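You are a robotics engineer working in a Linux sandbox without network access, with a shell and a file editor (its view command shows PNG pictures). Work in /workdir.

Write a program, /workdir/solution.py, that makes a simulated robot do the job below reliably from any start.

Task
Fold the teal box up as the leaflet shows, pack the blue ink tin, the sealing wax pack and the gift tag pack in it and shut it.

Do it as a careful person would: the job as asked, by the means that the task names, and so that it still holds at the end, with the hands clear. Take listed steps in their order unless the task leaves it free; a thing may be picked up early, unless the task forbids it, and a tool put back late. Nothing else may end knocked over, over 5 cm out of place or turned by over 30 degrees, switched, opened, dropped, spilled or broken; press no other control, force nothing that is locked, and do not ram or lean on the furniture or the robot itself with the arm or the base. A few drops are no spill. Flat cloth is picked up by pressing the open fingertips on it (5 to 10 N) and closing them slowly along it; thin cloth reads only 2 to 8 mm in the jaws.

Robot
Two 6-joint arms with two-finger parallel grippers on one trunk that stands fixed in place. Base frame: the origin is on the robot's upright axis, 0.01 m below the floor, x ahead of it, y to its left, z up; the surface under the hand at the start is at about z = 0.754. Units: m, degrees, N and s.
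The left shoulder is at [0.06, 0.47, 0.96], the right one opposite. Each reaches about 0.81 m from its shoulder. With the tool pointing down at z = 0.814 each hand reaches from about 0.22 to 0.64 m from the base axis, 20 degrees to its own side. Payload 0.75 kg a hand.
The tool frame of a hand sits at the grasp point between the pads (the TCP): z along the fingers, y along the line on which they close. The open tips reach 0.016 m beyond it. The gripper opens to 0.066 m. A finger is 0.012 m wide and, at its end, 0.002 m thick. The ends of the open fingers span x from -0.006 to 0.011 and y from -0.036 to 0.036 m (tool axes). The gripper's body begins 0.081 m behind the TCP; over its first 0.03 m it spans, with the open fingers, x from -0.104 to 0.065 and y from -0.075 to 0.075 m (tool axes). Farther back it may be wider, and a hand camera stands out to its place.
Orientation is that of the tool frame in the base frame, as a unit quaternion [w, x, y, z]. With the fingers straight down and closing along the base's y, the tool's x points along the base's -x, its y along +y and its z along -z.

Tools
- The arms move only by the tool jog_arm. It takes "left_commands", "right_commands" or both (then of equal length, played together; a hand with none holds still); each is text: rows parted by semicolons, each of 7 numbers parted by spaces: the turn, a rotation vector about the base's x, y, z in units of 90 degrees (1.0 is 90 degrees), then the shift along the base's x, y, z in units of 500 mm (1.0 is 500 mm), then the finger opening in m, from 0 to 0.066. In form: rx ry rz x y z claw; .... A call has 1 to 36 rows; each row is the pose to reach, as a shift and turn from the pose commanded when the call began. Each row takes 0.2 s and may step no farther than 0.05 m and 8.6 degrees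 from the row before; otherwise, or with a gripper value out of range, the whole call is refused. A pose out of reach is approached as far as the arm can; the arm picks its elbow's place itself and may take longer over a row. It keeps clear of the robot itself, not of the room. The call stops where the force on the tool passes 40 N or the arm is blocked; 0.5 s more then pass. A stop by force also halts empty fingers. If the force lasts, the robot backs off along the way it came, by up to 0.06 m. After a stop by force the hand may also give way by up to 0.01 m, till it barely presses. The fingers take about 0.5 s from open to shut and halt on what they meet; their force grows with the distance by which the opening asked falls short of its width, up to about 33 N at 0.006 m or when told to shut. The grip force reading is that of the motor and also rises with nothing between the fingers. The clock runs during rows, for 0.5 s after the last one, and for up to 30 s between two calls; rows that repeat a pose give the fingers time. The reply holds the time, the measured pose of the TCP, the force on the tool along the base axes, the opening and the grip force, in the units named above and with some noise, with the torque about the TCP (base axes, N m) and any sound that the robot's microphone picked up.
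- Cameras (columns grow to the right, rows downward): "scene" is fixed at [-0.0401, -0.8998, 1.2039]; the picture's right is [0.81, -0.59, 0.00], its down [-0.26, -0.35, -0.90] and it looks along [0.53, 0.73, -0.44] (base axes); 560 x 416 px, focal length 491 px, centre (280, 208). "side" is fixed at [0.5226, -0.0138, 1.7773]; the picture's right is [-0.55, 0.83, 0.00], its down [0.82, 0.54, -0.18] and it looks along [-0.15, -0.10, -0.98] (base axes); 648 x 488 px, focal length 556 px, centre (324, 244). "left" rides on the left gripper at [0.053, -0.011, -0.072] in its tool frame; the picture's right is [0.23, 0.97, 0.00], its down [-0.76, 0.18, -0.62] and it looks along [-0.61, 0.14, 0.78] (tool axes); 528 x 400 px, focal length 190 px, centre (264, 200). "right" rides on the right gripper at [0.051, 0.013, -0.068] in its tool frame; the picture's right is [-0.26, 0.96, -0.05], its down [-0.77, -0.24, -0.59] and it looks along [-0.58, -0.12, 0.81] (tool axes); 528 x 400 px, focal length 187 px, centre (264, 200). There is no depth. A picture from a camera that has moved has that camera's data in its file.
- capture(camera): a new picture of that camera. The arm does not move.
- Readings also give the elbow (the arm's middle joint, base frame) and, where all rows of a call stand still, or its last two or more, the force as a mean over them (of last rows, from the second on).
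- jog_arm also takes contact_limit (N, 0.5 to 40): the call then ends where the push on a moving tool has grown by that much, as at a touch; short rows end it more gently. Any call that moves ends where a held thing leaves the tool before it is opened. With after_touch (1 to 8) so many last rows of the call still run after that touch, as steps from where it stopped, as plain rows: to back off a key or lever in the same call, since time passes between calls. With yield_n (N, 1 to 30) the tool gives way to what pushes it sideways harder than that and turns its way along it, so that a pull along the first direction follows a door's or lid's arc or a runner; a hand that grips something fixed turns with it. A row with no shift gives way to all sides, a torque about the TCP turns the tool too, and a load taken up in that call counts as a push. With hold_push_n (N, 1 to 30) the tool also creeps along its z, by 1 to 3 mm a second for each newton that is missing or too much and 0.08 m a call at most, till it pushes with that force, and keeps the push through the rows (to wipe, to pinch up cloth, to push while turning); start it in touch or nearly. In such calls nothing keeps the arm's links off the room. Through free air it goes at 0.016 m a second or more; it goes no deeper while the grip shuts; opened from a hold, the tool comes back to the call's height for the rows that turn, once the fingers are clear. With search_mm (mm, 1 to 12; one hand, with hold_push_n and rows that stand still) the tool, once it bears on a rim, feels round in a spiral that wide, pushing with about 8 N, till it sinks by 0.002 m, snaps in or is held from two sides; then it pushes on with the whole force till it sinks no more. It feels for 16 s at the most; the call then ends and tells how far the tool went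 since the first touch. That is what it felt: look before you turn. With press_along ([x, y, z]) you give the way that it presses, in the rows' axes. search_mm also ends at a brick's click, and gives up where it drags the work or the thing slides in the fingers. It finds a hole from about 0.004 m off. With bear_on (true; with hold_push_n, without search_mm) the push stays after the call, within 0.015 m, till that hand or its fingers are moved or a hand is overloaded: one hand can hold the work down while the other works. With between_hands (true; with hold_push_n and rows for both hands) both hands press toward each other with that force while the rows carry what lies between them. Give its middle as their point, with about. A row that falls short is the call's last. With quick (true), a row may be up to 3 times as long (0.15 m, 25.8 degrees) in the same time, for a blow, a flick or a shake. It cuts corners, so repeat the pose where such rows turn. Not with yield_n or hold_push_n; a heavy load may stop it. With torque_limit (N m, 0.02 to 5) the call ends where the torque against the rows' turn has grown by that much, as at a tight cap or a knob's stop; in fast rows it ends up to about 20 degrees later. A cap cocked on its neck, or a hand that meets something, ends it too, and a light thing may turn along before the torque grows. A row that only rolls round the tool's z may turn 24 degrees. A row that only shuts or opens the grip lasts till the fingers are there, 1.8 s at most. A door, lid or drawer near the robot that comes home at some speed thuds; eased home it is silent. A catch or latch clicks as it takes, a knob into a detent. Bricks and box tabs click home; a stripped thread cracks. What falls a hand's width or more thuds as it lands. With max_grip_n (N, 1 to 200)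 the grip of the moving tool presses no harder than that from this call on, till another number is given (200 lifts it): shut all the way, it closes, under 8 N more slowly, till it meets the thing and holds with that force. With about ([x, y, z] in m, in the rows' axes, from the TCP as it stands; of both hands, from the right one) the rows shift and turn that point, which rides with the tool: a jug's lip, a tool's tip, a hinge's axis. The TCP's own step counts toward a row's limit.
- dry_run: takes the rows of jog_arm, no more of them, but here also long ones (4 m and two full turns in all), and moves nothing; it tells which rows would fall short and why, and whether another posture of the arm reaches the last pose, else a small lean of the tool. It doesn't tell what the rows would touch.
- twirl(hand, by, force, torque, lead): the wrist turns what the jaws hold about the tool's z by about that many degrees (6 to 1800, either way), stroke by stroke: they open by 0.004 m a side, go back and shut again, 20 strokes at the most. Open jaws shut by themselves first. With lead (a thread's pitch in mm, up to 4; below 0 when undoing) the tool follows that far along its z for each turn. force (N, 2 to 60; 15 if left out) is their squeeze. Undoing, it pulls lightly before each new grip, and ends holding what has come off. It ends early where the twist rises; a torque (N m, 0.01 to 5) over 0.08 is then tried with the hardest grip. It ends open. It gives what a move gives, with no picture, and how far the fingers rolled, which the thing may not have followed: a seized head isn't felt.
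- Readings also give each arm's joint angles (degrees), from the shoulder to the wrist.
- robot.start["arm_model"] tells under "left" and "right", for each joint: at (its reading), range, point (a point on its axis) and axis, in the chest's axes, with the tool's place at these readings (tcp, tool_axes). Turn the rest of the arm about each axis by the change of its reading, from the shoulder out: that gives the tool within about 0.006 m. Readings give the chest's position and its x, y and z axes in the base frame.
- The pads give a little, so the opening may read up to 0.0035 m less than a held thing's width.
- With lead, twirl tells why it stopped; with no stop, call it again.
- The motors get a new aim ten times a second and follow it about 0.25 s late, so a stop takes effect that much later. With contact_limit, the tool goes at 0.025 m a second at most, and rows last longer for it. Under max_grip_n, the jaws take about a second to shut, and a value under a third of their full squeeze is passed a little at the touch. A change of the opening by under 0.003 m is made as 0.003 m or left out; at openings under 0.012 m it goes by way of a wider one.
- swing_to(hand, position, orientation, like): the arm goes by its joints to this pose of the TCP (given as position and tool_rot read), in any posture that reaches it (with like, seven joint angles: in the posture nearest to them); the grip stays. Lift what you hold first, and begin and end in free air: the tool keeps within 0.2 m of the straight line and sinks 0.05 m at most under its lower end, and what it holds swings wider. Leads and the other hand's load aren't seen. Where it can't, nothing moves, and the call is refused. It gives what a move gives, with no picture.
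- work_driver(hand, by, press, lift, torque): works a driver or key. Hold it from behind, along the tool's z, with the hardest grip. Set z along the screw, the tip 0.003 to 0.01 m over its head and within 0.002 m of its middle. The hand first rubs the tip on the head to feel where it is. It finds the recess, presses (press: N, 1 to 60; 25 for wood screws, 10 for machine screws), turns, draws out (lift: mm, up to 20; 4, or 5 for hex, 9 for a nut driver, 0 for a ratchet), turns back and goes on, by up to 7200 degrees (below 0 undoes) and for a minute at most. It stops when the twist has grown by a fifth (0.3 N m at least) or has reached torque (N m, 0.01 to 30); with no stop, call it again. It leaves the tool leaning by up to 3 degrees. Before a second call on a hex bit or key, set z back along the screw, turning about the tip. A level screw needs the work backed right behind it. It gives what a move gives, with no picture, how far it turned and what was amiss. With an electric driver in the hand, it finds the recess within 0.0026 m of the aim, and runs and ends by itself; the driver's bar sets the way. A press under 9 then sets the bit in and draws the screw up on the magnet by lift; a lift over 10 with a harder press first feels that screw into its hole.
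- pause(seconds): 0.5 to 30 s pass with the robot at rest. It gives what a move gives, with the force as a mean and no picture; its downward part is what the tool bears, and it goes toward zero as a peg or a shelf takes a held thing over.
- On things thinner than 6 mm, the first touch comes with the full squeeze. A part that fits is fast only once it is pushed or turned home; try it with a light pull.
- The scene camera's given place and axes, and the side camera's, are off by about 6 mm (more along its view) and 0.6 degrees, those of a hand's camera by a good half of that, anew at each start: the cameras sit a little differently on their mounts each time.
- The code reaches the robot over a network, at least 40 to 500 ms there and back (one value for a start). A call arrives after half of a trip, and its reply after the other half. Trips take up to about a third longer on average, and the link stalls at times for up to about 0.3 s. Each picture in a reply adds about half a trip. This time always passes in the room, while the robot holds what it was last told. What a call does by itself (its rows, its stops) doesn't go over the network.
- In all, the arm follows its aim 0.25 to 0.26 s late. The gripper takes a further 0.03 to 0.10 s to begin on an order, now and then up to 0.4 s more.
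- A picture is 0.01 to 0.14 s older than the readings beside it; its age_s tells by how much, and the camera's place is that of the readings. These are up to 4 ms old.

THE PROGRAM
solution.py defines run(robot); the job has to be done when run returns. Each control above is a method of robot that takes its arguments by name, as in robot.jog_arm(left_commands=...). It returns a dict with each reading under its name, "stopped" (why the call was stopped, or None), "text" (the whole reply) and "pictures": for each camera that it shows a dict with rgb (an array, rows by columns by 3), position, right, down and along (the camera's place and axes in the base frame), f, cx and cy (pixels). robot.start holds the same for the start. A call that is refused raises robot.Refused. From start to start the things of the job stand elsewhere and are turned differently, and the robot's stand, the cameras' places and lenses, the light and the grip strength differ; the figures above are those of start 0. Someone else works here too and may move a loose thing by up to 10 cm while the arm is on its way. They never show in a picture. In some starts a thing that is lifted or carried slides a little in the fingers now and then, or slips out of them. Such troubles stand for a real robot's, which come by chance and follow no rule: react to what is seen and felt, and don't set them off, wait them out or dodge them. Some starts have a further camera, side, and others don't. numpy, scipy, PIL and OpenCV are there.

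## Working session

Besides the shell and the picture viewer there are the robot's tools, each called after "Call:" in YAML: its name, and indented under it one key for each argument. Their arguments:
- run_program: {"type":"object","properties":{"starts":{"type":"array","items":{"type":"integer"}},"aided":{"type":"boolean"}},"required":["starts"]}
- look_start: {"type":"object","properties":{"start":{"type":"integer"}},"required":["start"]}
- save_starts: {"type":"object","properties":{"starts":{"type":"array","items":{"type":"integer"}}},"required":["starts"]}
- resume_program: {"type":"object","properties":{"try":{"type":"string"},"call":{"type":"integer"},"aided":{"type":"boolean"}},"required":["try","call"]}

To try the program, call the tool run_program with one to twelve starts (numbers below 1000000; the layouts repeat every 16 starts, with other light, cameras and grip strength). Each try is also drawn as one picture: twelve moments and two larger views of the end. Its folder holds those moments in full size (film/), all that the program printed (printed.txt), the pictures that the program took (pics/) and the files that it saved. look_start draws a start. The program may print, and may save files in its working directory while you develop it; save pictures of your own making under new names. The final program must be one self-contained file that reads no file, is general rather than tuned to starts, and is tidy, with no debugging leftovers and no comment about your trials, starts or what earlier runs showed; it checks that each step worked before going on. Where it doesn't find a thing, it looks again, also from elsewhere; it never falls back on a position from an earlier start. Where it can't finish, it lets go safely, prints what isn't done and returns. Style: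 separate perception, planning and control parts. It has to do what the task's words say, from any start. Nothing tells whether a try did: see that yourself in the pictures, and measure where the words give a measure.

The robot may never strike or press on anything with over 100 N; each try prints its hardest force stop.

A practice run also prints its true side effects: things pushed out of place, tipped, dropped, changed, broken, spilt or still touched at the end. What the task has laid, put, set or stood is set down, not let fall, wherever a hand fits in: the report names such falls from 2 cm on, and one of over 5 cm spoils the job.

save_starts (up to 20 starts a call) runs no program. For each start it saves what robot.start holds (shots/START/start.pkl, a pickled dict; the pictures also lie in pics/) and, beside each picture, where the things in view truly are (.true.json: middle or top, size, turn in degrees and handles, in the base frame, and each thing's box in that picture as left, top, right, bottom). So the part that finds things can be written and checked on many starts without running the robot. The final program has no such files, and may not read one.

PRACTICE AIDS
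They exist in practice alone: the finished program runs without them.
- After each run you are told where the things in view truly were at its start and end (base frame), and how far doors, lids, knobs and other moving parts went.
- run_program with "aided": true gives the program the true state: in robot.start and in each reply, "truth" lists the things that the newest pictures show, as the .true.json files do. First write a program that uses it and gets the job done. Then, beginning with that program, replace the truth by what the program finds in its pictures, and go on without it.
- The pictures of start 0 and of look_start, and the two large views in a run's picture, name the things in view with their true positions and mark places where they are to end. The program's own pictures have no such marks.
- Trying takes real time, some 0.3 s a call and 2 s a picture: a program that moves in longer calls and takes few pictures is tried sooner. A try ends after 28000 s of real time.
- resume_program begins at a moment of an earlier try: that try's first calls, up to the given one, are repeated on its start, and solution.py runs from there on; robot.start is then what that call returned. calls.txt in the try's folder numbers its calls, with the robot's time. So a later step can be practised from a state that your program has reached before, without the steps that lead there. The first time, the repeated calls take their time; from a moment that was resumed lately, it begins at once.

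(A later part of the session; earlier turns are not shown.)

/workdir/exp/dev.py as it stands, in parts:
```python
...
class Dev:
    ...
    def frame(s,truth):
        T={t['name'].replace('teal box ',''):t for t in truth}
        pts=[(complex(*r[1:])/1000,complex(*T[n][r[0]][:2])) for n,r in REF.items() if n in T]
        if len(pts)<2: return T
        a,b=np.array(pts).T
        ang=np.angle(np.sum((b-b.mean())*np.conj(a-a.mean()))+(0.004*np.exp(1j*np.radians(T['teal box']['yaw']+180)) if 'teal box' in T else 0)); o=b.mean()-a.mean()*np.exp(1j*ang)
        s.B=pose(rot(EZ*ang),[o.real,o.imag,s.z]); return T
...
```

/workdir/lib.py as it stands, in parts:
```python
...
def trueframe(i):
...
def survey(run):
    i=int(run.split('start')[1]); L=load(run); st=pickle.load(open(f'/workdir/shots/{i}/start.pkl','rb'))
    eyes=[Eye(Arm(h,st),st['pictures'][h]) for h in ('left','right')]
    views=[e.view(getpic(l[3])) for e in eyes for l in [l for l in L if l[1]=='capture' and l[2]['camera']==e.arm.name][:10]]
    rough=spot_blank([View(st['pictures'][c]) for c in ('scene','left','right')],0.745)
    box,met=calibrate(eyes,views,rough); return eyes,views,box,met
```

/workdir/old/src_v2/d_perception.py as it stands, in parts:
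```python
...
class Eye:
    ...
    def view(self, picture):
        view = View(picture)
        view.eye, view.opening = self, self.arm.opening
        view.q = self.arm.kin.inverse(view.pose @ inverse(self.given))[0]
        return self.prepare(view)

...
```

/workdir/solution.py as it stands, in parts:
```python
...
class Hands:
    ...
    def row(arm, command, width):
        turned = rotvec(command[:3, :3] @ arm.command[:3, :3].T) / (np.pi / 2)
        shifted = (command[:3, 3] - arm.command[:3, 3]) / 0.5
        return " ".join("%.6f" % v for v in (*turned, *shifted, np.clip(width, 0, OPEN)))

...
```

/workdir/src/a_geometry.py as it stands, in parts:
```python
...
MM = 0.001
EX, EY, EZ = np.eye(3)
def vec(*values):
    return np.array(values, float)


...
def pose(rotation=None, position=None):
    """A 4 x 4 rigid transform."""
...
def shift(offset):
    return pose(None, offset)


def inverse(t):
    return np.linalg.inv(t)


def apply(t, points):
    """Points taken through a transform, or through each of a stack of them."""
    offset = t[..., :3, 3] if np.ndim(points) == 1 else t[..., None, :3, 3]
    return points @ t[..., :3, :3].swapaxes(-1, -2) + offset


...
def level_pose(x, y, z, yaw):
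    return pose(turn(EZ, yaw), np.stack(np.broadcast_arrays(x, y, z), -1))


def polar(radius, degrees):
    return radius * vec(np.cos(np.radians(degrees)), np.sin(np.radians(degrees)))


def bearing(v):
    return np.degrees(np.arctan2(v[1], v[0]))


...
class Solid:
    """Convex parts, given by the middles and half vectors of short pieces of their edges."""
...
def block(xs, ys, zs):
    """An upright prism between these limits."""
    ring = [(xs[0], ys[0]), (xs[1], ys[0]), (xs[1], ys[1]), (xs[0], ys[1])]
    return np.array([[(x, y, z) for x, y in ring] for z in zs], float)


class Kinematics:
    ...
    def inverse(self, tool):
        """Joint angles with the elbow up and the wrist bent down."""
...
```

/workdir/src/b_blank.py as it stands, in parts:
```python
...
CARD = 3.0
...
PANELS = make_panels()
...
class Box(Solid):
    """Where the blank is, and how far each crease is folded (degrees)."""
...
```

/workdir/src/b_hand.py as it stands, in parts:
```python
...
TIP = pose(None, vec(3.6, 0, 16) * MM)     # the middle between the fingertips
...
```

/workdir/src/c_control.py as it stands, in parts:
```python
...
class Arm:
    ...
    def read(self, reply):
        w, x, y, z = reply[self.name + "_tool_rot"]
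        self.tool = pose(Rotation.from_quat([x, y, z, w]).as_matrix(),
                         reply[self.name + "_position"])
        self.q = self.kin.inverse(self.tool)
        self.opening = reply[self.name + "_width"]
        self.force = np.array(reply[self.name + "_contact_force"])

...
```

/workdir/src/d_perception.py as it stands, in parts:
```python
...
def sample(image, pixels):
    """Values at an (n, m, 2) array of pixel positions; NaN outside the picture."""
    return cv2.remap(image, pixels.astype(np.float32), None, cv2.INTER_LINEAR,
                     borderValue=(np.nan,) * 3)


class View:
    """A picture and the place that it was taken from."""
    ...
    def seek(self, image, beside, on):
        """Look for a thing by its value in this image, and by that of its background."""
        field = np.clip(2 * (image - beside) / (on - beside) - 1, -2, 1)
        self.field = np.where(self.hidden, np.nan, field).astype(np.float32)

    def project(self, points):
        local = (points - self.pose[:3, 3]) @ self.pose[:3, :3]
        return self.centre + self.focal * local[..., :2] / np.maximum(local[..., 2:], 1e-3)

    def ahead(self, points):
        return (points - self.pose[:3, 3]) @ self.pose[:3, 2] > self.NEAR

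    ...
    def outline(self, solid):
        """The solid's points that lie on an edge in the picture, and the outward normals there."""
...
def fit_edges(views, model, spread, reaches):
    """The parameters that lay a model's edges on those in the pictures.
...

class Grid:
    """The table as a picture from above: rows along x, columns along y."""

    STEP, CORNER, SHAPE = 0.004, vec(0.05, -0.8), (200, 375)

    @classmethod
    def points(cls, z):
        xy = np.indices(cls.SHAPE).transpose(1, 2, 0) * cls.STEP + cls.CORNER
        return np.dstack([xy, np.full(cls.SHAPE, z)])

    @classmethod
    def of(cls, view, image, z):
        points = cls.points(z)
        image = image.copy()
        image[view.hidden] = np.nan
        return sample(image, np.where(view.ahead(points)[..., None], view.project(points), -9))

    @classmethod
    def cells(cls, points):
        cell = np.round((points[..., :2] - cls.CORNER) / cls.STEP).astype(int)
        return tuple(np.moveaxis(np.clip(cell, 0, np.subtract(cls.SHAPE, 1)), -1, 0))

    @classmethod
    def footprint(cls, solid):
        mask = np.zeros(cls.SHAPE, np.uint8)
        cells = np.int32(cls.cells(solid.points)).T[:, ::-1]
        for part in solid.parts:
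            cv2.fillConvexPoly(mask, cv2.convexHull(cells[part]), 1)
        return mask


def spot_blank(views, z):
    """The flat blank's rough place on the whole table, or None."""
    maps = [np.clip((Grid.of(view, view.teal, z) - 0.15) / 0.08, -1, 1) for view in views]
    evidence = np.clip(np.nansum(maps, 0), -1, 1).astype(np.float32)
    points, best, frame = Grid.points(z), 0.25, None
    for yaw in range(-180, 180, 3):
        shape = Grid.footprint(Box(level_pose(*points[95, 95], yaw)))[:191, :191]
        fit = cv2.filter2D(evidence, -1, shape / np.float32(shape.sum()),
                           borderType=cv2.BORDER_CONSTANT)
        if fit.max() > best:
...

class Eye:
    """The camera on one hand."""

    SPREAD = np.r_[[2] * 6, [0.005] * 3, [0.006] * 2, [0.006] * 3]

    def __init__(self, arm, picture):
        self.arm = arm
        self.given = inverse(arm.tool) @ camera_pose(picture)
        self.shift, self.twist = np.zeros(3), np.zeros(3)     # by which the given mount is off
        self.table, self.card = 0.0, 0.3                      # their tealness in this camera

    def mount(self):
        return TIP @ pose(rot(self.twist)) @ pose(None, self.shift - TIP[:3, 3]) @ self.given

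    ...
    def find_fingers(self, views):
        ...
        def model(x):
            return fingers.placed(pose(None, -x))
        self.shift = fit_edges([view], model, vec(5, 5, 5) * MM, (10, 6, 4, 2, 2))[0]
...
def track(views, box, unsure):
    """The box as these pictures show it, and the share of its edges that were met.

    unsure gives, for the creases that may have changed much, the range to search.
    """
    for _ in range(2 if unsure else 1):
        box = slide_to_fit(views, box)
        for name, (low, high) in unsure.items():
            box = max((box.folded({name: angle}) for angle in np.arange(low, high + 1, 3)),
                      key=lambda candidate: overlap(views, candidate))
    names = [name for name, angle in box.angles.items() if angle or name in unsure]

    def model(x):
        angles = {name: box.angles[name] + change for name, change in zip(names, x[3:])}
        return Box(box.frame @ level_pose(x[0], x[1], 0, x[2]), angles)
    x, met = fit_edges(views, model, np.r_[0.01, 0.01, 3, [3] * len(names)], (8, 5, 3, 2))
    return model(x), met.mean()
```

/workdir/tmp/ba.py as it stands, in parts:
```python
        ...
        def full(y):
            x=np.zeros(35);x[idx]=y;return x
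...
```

```bash
cd /workdir && sed -i 's/view.q = self.arm.kin.inverse(view.pose @ inverse(self.given))\[0\]/view.q = self.arm.kin.inverse(view.pose @ inverse(self.given))/' src/d_perception.py && ./py - <<'E'
from lib import *
import time; t=time.time()
e,v,b,m=survey('049_start13'); print(time.time()-t,m,(inverse(trueframe(13)[0])@b.frame)[:3,3]*1000,e[0].arm.calibration,e[0].arm.kin.low,e[0].arm.kin.high,e[1].arm.kin.low,e[1].arm.kin.high)
E
cat tmp/lay.py | head -40
```

```text
2.7487435340881348 [0.7  0.96 0.89 0.7  0.55 0.55 0.64 0.44 0.58 0.85 0.92 0.94 0.92 0.62 0.76 0.61 0.69 0.41 0.74 0.96] [-0.64 -1.09 -1.78] [-0.57  0.62 -0.25  0.76 -1.19 -0.03 -0.   -0.    0.   -0.   -0.  ] [-175. -104.    2. -175. -105. -175.] [175.  70. 178. 175. 126. 175.] [-175. -104.    2. -175. -105. -175.] [175.  70. 178. 175. 126. 175.]
from lib import *
ims=[]
for i in range(16):
    B,T=trueframe(i); d=pickle.load(open(f'shots/{i}/start.pkl','rb'))
    # ortho of the scene picture on the table plane: x up, y left
    S=300; xs=0.95-np.arange(285)/S; ys=0.7-np.arange(400)/S
    P=np.stack(np.broadcast_arrays(xs[:,None],ys[None,:],B[2,3]),-1)
    p=d['pictures']['scene']; Q=(P-p['position'])@np.array([p['right'],p['down'],p['along']]).T
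    im=cv2.remap(p['rgb'],(p['cx']+p['f']*Q[...,0]/Q[...,2]).astype('f4'),(p['cy']+p['f']*Q[...,1]/Q[...,2]).astype('f4'),1)
    px=lambda P:np.int32(np.c_[(0.7-P[:,1])*S,(0.95-P[:,0])*S])
    for n,t in T.items():
        if 'size' in t and n not in('inside',) and 'now' not in t:
            c=np.array([[1,1],[1,-1],[-1,-1],[-1,1]])*np.array(t['size'][:2])/2@turn(EZ,t.get('yaw',0))[:2,:2].T+t['centre'][:2]
            cv2.polylines(im,[px(c)],1,(255,255,0))
    for h,s in (('left',.47),('right',-.47)): cv2.circle(im,px(np.array([[.06,s]]))[0],int(.598*S),(255,0,0))
    cv2.putText(im,f'{i} {B[0,3]:.2f} {B[1,3]:.2f} {np.degrees(np.arctan2(B[1,0],B[0,0])):.0f} {"S" if "side" in d["pictures"] else ""}',(3,14),0,.5,(255,255,0)); ims.append(im)
    print(i,[(n,t['centre'],t['size'],t['yaw']) for n,t in T.items() if 'size' in t and 'now' not in t and n not in ('teal box','inside','blue ink tin','sealing wax pack','gift tag pack','picking tray')][:2], np.round(p['position'],2))
Image.fromarray(np.vstack([np.hstack(ims[k:k+4]) for k in range(0,16,4)])).save('tmp/m.png')
```

```bash
cd /workdir && python3 - <<'E'
p='src/d_perception.py'; s=open(p).read()
a=s.index('class Grid:'); b=s.index('class Eye:')
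s=s[:a]+'''class Grid:
    """The table as a picture from above: rows along x, columns along y."""

    STEP, CORNER, SHAPE = 0.004, vec(0.05, -0.8), (200, 375)

    @classmethod
    def points(cls, z):
        xy = np.indices(cls.SHAPE).transpose(1, 2, 0) * cls.STEP + cls.CORNER
        return np.dstack([xy, np.full(cls.SHAPE, z)])

    @classmethod
    def of(cls, view, image, z):
        points = cls.points(z)
        image = np.where(view.hidden, np.nan, image).astype(np.float32)
        return sample(image, np.where(view.ahead(points)[..., None], view.project(points), -9))

    @classmethod
    def cells(cls, points):
        cell = np.round((points[..., :2] - cls.CORNER) / cls.STEP).astype(int)
        return tuple(np.moveaxis(np.clip(cell, 0, np.subtract(cls.SHAPE, 1)), -1, 0))

    @classmethod
    def tops(cls, solid):
        """The z of the highest part of the solid over each cell; 0 beside it."""
        tops = np.zeros(cls.SHAPE, np.float32)
        cells, z = np.int32(cls.cells(solid.points)).T[:, ::-1], solid.points[:, 2]
        for part in sorted(solid.parts, key=lambda part: z[part].max()):
            cv2.fillConvexPoly(tops, cv2.convexHull(cells[part]), z[part].max())
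        return tops

    @classmethod
    def distances(cls, mask):
        """How far each cell is from the marked ones; negative among them."""
        outside, inside = (cv2.distanceTransform(np.uint8(m), cv2.DIST_L2, 5).clip(0.5, 999)
                           for m in (~mask, mask))
        return (outside - inside) * cls.STEP


def disc(radius):
    return cv2.getStructuringElement(cv2.MORPH_ELLIPSE, (2 * radius + 1,) * 2)


def quantile(maps, share):
    """For each cell, over those maps that show it."""
    ordered = np.sort(maps, 0)
    rank = np.ceil((np.isfinite(ordered).sum(0) - 1).clip(0) * share - 0.49).astype(int)
    return np.take_along_axis(ordered, rank[None], 0)[0]


def spot(evidence, thing, yaws):
    """The thing, moved to where its outline best encloses the evidence; None if nowhere."""
    points, best, found = Grid.points(thing.frame[2, 3]), 0.7, None
    evidence = np.clip(np.nan_to_num(evidence), -1, 1).astype(np.float32)
    size = int(np.linalg.norm(thing.points - thing.frame[:3, 3], axis=1).max() / Grid.STEP) + 5
    for yaw in yaws:
        inside = np.float32(Grid.tops(thing.moved(level_pose(*points[size, size], yaw))) > 0)
        around = cv2.dilate(inside, disc(4)) - inside
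        shape = (inside / inside.sum() - around / around.sum())[:2 * size + 1, :2 * size + 1]
        fit = cv2.filter2D(evidence, -1, shape, borderType=cv2.BORDER_CONSTANT)
        if fit.max() > best:
            best = fit.max()
            found = thing.moved(level_pose(*points.reshape(-1, 3)[fit.argmax()], yaw))
    return found


def spot_box(views, box):
    maps = [np.clip((Grid.of(view, view.teal, box.frame[2, 3]) - 0.15) / 0.08, -1, 1)
            for view in views]
    return spot(np.nansum(maps, 0), box, range(-75, 76, 3))


'''+s[b:]
s=s.replace("pose(None, self.shift - TIP[:3, 3])","shift(self.offset - TIP[:3, 3])").replace("self.shift","self.offset").replace("pose(None, -x)","shift(-x)")
s=s.replace('''    names = [name for name, angle in box.angles.items() if angle or name in unsure]
''','''    parents = {PANELS[name].parent for name in unsure}
    names = [name for name in box.angles
             if name in unsure or name in parents or PANELS[name].parent in unsure]
''')
s+='''

def spot_pack(views, name, z, region):
    """A pack's rough place within a region of the grid, by its coloured edges; or None."""
    kind = PACKS[name]
    maps = []
    for view in views:
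        view.seek(view.hue @ kind.tint, *kind.contrast)
        seen = Grid.of(view, view.field, z + 0.018)
        filled = cv2.morphologyEx(np.nan_to_num(seen, nan=-1), cv2.MORPH_CLOSE, disc(6))
        maps.append(np.where(np.isnan(seen), np.nan, filled))
    return spot(np.where(region, quantile(maps, 0.5), -1),
                Pack(name, shift((z + 0.003) * EZ), kind.size), range(0, 180, 5))


def measure_pack(views, rough):
    """A spotted pack's exact place and size, and the share of its edges that were met."""
    def model(x):
        return Pack(rough.name, rough.frame @ level_pose(*x[:4]), rough.size + x[4:])
    x, met = fit_edges(views, model, vec(0.01, 0.01, 0.002, 8, 0.005, 0.004, 0.001), (8, 5, 3, 2))
    return model(x), met.max()


class Room:
    """Maps of the table: where it ends, and what stands on it."""

    SLOPE = polar(1, 35)      # what is tall leans back like the leaflet's easel, or stands far off
    TRAY, PACK = 0.014, 0.023

    def __init__(self, views, box):
        self.z = box.frame[2, 3]
        free = self.bare_table(views, box)
        table = cv2.fillConvexPoly(np.uint8(free), cv2.convexHull(cv2.findNonZero(np.uint8(free))), 1)
        self.to_edge = -Grid.distances(table > 0)
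        self.region = self.to_edge > -0.12
        self.packs = {name: spot_pack(views, name, self.z, self.region) for name in PACKS}
        self.to_packs = Grid.distances(sum((Grid.tops(pack) for pack in self.packs.values() if pack),
                                           np.zeros(Grid.SHAPE)) > 0)
        taken = ~free & (np.cumsum(table, 0) > 0)
        self.to_tray = Grid.distances(taken & (self.to_packs < 0.09))
        self.to_tall = Grid.distances(taken & (self.to_packs >= 0.09) & (np.cumsum(free, 0) > 5))

    def bare_table(self, views, box):
        """The cells round the blank that have the table's colour in most views."""
        to_blank = Grid.distances(Grid.tops(box) > 0)
        rim, maps = (to_blank > 0.008) & (to_blank < 0.025), []
        for eye in {view.eye for view in views}:
            green = np.array([Grid.of(view, view.hue @ vec(-1, 1, 0), self.z)
                              for view in views if view.eye is eye])
            maps += list(green - np.nanmedian(green[:, rim]))
        green = quantile(maps, 0.7)
        free = cv2.medianBlur(np.uint8((green > -0.02) & (green < 0.04) | (to_blank < 0.008)), 5)
        patches = cv2.connectedComponents(cv2.morphologyEx(free, cv2.MORPH_OPEN, disc(3)))[1]
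        return patches == patches[Grid.cells(box.frame[:3, 3])]

    def clearance(self, points, low_things=True):
        """How far these points are from the things on the table."""
        cells, height = Grid.cells(points), points[..., 2] - self.z
        clear = self.SLOPE[0] * self.to_tall[cells] + self.SLOPE[1] * height
        if low_things:
            for beside, top in ((self.to_tray, self.TRAY), (self.to_packs, self.PACK)):
                clear = np.minimum(clear, np.maximum(beside[cells], 2 * (height - top)))
        return clear

    def tops(self):
        tall = -self.to_tall * self.SLOPE[0] / self.SLOPE[1]
        low = self.PACK * (np.minimum(self.to_tray, self.to_packs) < 0)
        return self.z + np.maximum(tall.clip(0, 0.3), low)
'''
open(p,'w').write(s)

p='src/b_blank.py'; s=open(p).read()
s+='''

class Kind:
    """What tells one of the things to pack from the others, and where in the box it goes."""

    def __init__(self, size, tint, contrast, slot):
        self.size = vec(*size) * MM
        self.tint, self.contrast = vec(*tint), contrast     # its hue: beside and on the thing
        self.slot = level_pose(slot[0] * MM, slot[1] * MM, CARD * MM, slot[2])


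PACKS = {"blue ink tin": Kind((70, 48, 18), (0, -1, 1), (0.0, 0.16), (-38, -30, 90)),
         "sealing wax pack": Kind((98, 30, 18), (1, -1, 0), (0.08, 0.4), (0, 31, 0)),
         "gift tag pack": Kind((80, 45, 18), (0, 1, -1), (0.08, 0.28), (38, -31, 90))}


class Pack(Solid):
    """One of the things to pack. Its frame lies in its bottom, with x along its length."""

    def __init__(self, name, frame, size):
        self.name, self.frame, self.size = name, frame, size
        super().__init__(apply(frame, BRICK.points * size), (BRICK.halves * size) @ frame[:3, :3].T,
                         BRICK.parts)

    def moved(self, frame):
        return Pack(self.name, frame, self.size)


BRICK = Solid.of([block((-0.5, 0.5), (-0.5, 0.5), (0, 1))], 0.08)
'''
open(p,'w').write(s)
p='lib.py'; s=open(p).read()
s=s.replace("spot_blank([View(st['pictures'][c]) for c in ('scene','left','right')],0.745)","spot_box([View(st['pictures'][c]) for c in ('scene','left','right')],Box(shift(.745*EZ)))")
open(p,'w').write(s)
E
cat > tmp/t8.py <<'E'
from lib import *
import time
ims=[]
for run in sys.argv[1:]:
    i=int(run.split('start')[1])
    eyes,views,box,met=survey(run); t=time.time(); room=Room(views,box); t=time.time()-t; T=trueframe(i%16)[1]
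    print(i,'%.1fs'%t,[(n[:4],None if p is None else np.r_[(p.frame[:2,3]-T[n]['centre'][:2])*1000,(bearing(p.frame[:2,0])-T[n]['yaw']+45)%90-45].round(0)) for n,p in room.packs.items()])
    rgb=np.nan_to_num(np.dstack([quantile([Grid.of(v,v.rgb[...,c],room.z) for v in views],.5) for c in range(3)])).clip(0,255).astype('u1')
    for m,c in ((room.to_tall,(255,0,0)),(room.to_tray,(255,255,0)),(room.to_packs,(255,0,255)),(room.to_edge,(0,0,255))): rgb[(m<0)&(m>-.004)]=c
    ims.append(cv2.resize(rgb[::-1,::-1],None,fx=1.7,fy=1.7))
Image.fromarray(np.vstack([np.hstack(ims[k:k+2]) for k in range(0,len(ims),2)])).save('tmp/m.png')
E
./py tmp/t8.py 049_start{13,7,10,2}
```

```text
13 0.7s [('blue', None), ('seal', array([268., 213., -11.])), ('gift', None)]
7 0.6s [('blue', None), ('seal', array([ 0., -5.,  4.])), ('gift', array([-303., -206.,    3.]))]
10 0.6s [('blue', None), ('seal', None), ('gift', array([ -5.,  -3., -10.]))]
2 0.6s [('blue', None), ('seal', None), ('gift', None)]
```

View /workdir/tmp/m.png

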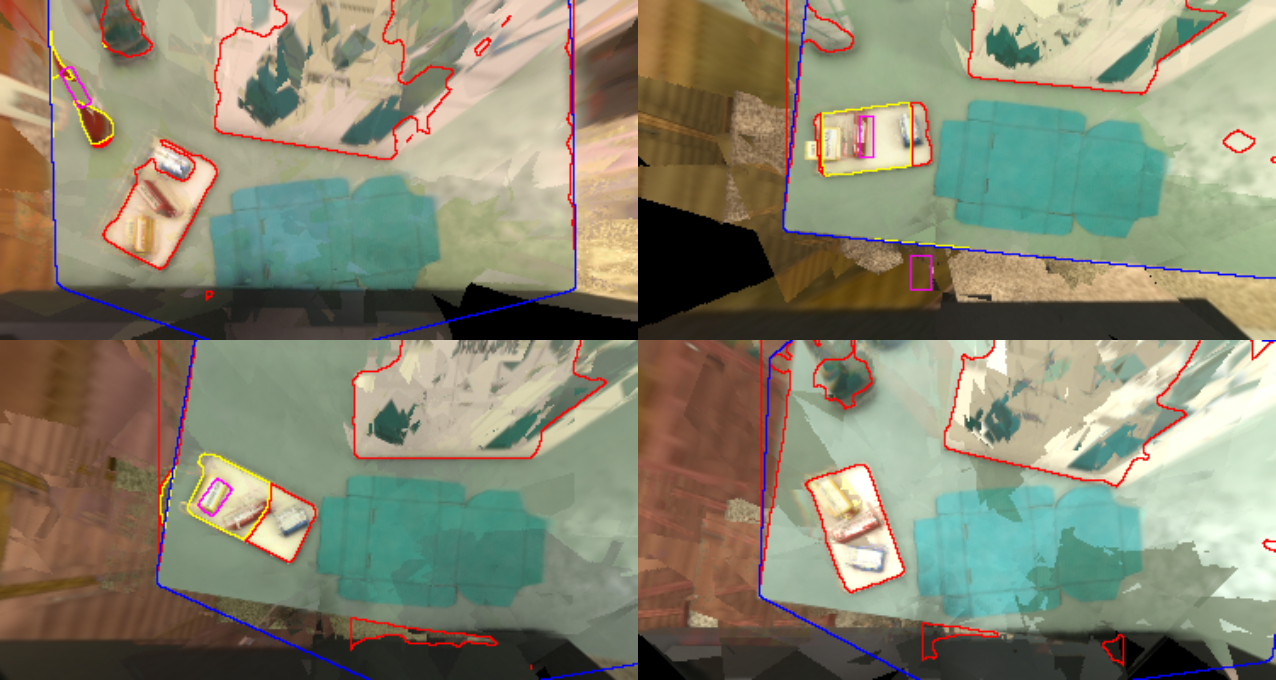

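```bash
cd /workdir && cat > tmp/t9.py <<'E'
from lib import *
rows=[]
for run in sys.argv[1:]:
    i=int(run.split('start')[1])
    eyes,views,box,met=survey(run); T=trueframe(i%16)[1]; c=np.array(T['picking tray']['centre']); row=[]
    for v in views[1:3]:
        P=np.stack(np.broadcast_arrays(c[0]+.14-np.arange(200)[:,None]*.0014,c[1]+.14-np.arange(200)[None]*.0014,box.frame[2,3]+.021),-1)
        row.append(np.nan_to_num(sample(v.rgb,v.project(P))).clip(0,255).astype('u1'))
        h=np.nan_to_num(sample(v.hue,v.project(P)))
        for k in PACKS.values(): row.append(cv2.applyColorMap(((h@k.tint+.1)/.4*255).clip(0,255).astype('u1'),cv2.COLORMAP_TURBO)[...,::-1])
    rows.append(np.hstack(row))
Image.fromarray(np.vstack(rows)).save('tmp/m.png')
E
./py tmp/t9.py 049_start{13,7,10,2}
```

```text
(no output)
```

View /workdir/tmp/m.png

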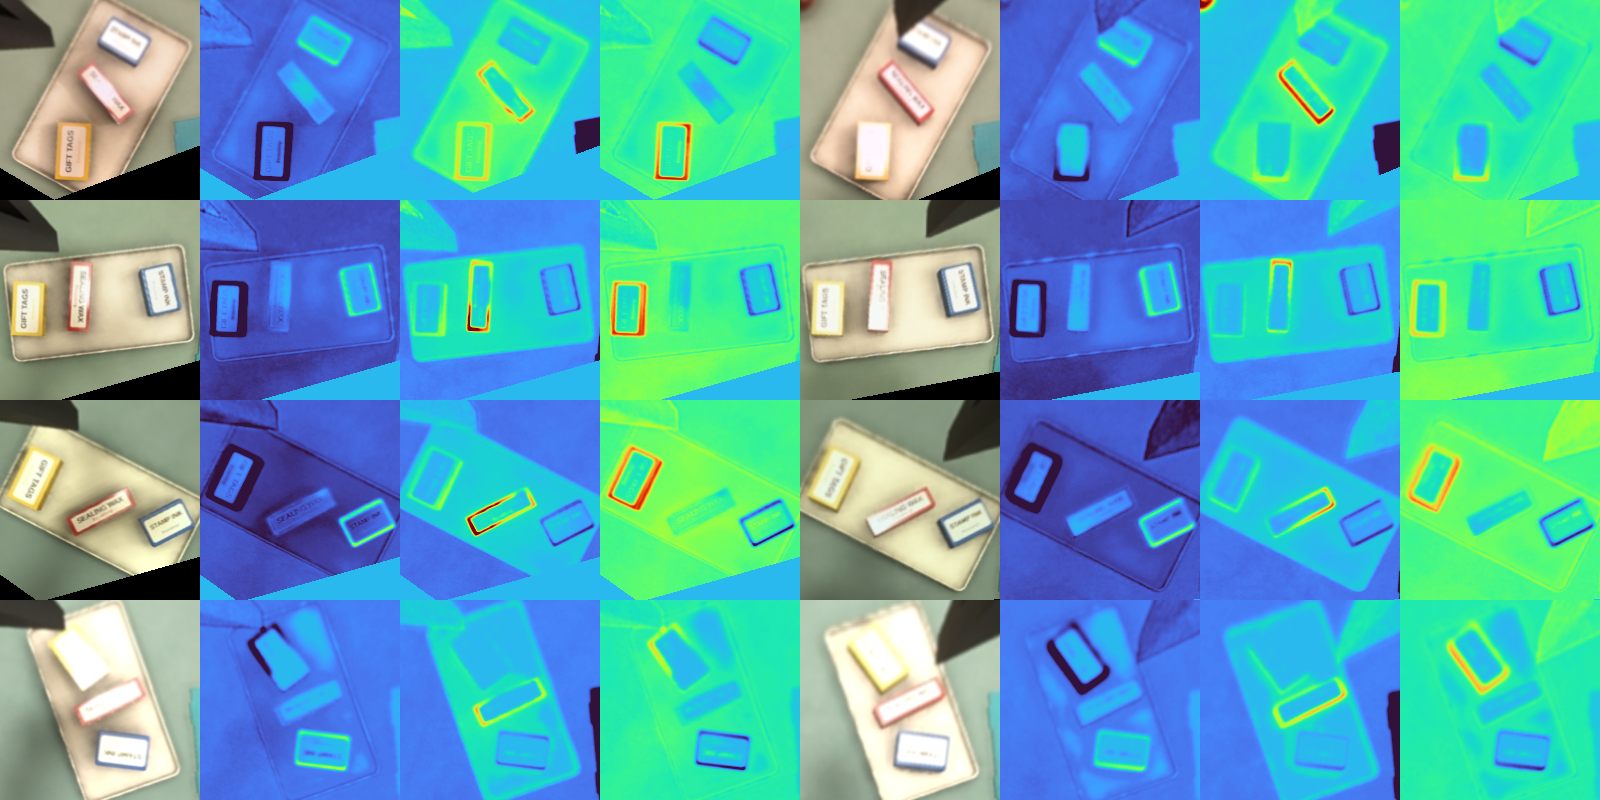

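```bash
cd /workdir && python3 - <<'E'
p='src/d_perception.py'; s=open(p).read()
s=s.replace('''def spot(evidence, thing, yaws):
    """The thing, moved to where its outline best encloses the evidence; None if nowhere."""''','''def spot(evidence, thing, yaws, band):
    """The thing, moved to where the evidence best fills a band (cells) inside its outline."""''')
s=s.replace('''        around = cv2.dilate(inside, disc(4)) - inside
        shape = (inside / inside.sum() - around / around.sum())[:2 * size + 1, :2 * size + 1]
        fit = cv2.filter2D(evidence, -1, shape, borderType=cv2.BORDER_CONSTANT)
''','''        inside = inside[:2 * size + 1, :2 * size + 1]
        on = inside - cv2.erode(inside, np.ones((3, 3)), iterations=band)
        off = cv2.dilate(inside, disc(4)) - on
        fit = cv2.filter2D(evidence, -1, on / on.sum() - off / off.sum(),
                           borderType=cv2.BORDER_REPLICATE)
''')
s=s.replace("range(-75, 76, 3))","range(-75, 76, 3), 99)")
s=s.replace("Grid.points(thing.frame[2, 3]), 0.7, None","Grid.points(thing.frame[2, 3]), 0.55, None")
s=s.replace("    return found\n","    spot.best = best\n    return found\n")
a=s.index("    kind = PACKS[name]\n"); b=s.index("def measure_pack")
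s=s[:a]+'''    kind, points, maps = PACKS[name], Grid.points(z + 0.019), []
    for view in views:
        tint = np.where(view.hidden, 1, view.hue @ kind.tint)
        view.seek(cv2.morphologyEx(tint, cv2.MORPH_TOPHAT, disc(10)), 0.02, 0.12)
        ray = view.pose[:3, 3] - points
        steep = np.hypot(ray[..., 0], ray[..., 1]) < 0.9 * ray[..., 2]
        maps.append(np.where(steep, Grid.of(view, view.field, z + 0.019), np.nan))
    evidence = np.nan_to_num(quantile(maps, 0.7), nan=-1)
    return spot(np.where(region, evidence, -1), Pack(name, shift((z + 0.003) * EZ), kind.size),
                range(0, 180, 5), 2)


'''+s[b:]
a=s.index("class Room:"); b=s.index("    def clearance")
s=s[:a]+'''class Room:
    """Maps of the table: where it ends, and what stands on it."""

    SLOPE = polar(1, 35)      # the one tall thing near the work is the leaflet, which leans back
    TRAY, PACK = 0.014, 0.023

    def __init__(self, views, box):
        self.z = box.frame[2, 3]
        self.free = self.bare_table(views, box)
        hull = cv2.convexHull(cv2.findNonZero(np.uint8(self.free)))
        self.to_edge = -Grid.distances(cv2.fillConvexPoly(np.uint8(self.free), hull, 1) > 0)
        self.note([])

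    def bare_table(self, views, box):
        """The cells round the blank that have the table's colour in most views."""
        to_blank = Grid.distances(Grid.tops(box) > 0)
        rim, maps = (to_blank > 0.008) & (to_blank < 0.025), []
        for eye in {view.eye for view in views}:
            seen = np.array([[Grid.of(view, image, self.z)
                              for image in (view.hue @ vec(-1, 1, 0), np.log(view.rgb[..., 1]))]
                             for view in views if view.eye is eye])
            maps += list(seen - np.nanmedian(seen[..., rim], (0, 2))[:, None, None])
        green, light = quantile(maps, 0.7)
        free = (green > -0.02) & (green < 0.04) & (light > -0.6) | (to_blank < 0.008)
        free = cv2.morphologyEx(cv2.medianBlur(np.uint8(free), 5), cv2.MORPH_OPEN, disc(3))
        patches = cv2.connectedComponents(free)[1]
        return patches == patches[Grid.cells(box.frame[:3, 3])]

    def note(self, packs):
        """What is next to the packs is their tray; all other things count as tall."""
        self.to_packs = Grid.distances(sum(map(Grid.tops, packs), np.zeros(Grid.SHAPE)) > 0)
        taken, by_packs = ~self.free & (self.to_edge > 0), self.to_packs < 0.09
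        self.to_tray = Grid.distances(taken & by_packs)
        self.to_tall = Grid.distances(~self.free & ~by_packs & (np.cumsum(self.free, 0) > 15))

'''+s[b:]
open(p,'w').write(s)
p='src/b_blank.py'; s=open(p).read()
a=s.index("class Kind:"); b=s.index("class Pack(")
s=s[:a]+'''class Kind:
    """A thing to pack: its usual size, the hue of its edges, and where in the box it goes."""

    def __init__(self, size, tint, slot):
        self.size, self.tint = vec(*size) * MM, vec(*tint)
        self.slot = level_pose(slot[0] * MM, slot[1] * MM, CARD * MM, slot[2])


PACKS = {"blue ink tin": Kind((70, 48, 18), (0, -1, 1), (-38, -30, 90)),
         "sealing wax pack": Kind((98, 30, 18), (0.7, -0.7, 0), (0, 31, 0)),
         "gift tag pack": Kind((80, 45, 18), (0, 1, -1), (38, -31, 90))}


'''+s[b:]
open(p,'w').write(s)
p='tmp/t8.py'; s=open(p).read()
s=s.replace("t=time.time()-t;","room.packs={}; sc=[]\n    for n in PACKS: room.packs[n]=spot_pack(views,n,room.z,room.to_edge>-.03); sc.append(round(float(spot.best),2))\n    room.note([p for p in room.packs.values() if p]); print(sc); t=time.time()-t;")
s=s.replace("    rgb=np","""    for n in PACKS:
        p=spot_pack(views[1:3],n,room.z,room.to_edge>-.03)
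        if p: p,m=measure_pack(views[1:3],p); print('   ',n,round(float(spot.best),2),round(m,2),(p.frame[:2,3]-T[n]['centre'][:2])*1000,round((bearing(p.frame[:2,0])-T[n]['yaw']+45)%90-45,1),p.size*1000,T[n]['size'],round((p.frame[2,3]-room.z)*1000,1))
    rgb=np""")
open(p,'w').write(s)
E
./py tmp/t8.py 049_start{13,7,10,2}
```

```text
[0.55, 0.8, 1.35]
13 2.4s [('blue', None), ('seal', array([ 4.,  1., -1.])), ('gift', array([ 3., -1., -2.]))]
    sealing wax pack 0.8 0.9 [ 2.23 -2.68] 0.2 [93.26 27.87 18.22] [0.092, 0.028, 0.019] 5.2
    gift tag pack 1.37 0.94 [ 1.71 -0.77] 0.2 [80.52 45.89 18.17] [0.08, 0.046, 0.018] 3.3
[0.74, 0.79, 1.4]
7 2.5s [('blue', array([-2.,  4.,  3.])), ('seal', array([0., 3., 4.])), ('gift', array([-3.,  2., -2.]))]
    blue ink tin 0.63 0.94 [-1.94  1.43] 0.7 [67.25 41.99 17.95] [0.069, 0.047, 0.018] 4.0
    sealing wax pack 0.83 0.91 [-1.89  3.3 ] 0.6 [99.29 29.9  18.29] [0.097, 0.029, 0.019] 4.7
    gift tag pack 1.4 0.93 [-2.62  3.05] 0.4 [74.96 44.63 18.31] [0.075, 0.043, 0.019] 5.1
[0.96, 0.85, 1.29]
10 2.4s [('blue', array([-2.,  0., -2.])), ('seal', array([-2., -1.,  3.])), ('gift', array([-1.,  1.,  5.]))]
    blue ink tin 0.85 0.93 [-2.41 -1.67] -0.5 [65.2  43.94 18.08] [0.067, 0.046, 0.018] 3.5
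    sealing wax pack 0.9 0.92 [-2.58 -0.3 ] 0.6 [97.13 30.09 18.02] [0.097, 0.029, 0.017] 3.7
    gift tag pack 1.29 0.93 [-2.16 -0.29] -0.6 [79.33 45.74 18.64] [0.079, 0.046, 0.019] 5.4
[0.87, 0.74, 0.83]
2 2.5s [('blue', array([ 2., -5.,  2.])), ('seal', array([-3., -3., -1.])), ('gift', array([-5., -7., -2.]))]
    blue ink tin 0.69 0.89 [ 0.93 -4.48] -1.1 [71.46 46.38 18.29] [0.074, 0.051, 0.018] 4.0
    sealing wax pack 0.6 0.87 [-0.82 -3.72] 0.6 [99.73 29.59 18.33] [0.099, 0.03, 0.019] 5.8
    gift tag pack 0.8 0.87 [-0.02 -4.85] -2.0 [82.41 48.82 18.23] [0.084, 0.048, 0.017] 4.3
```

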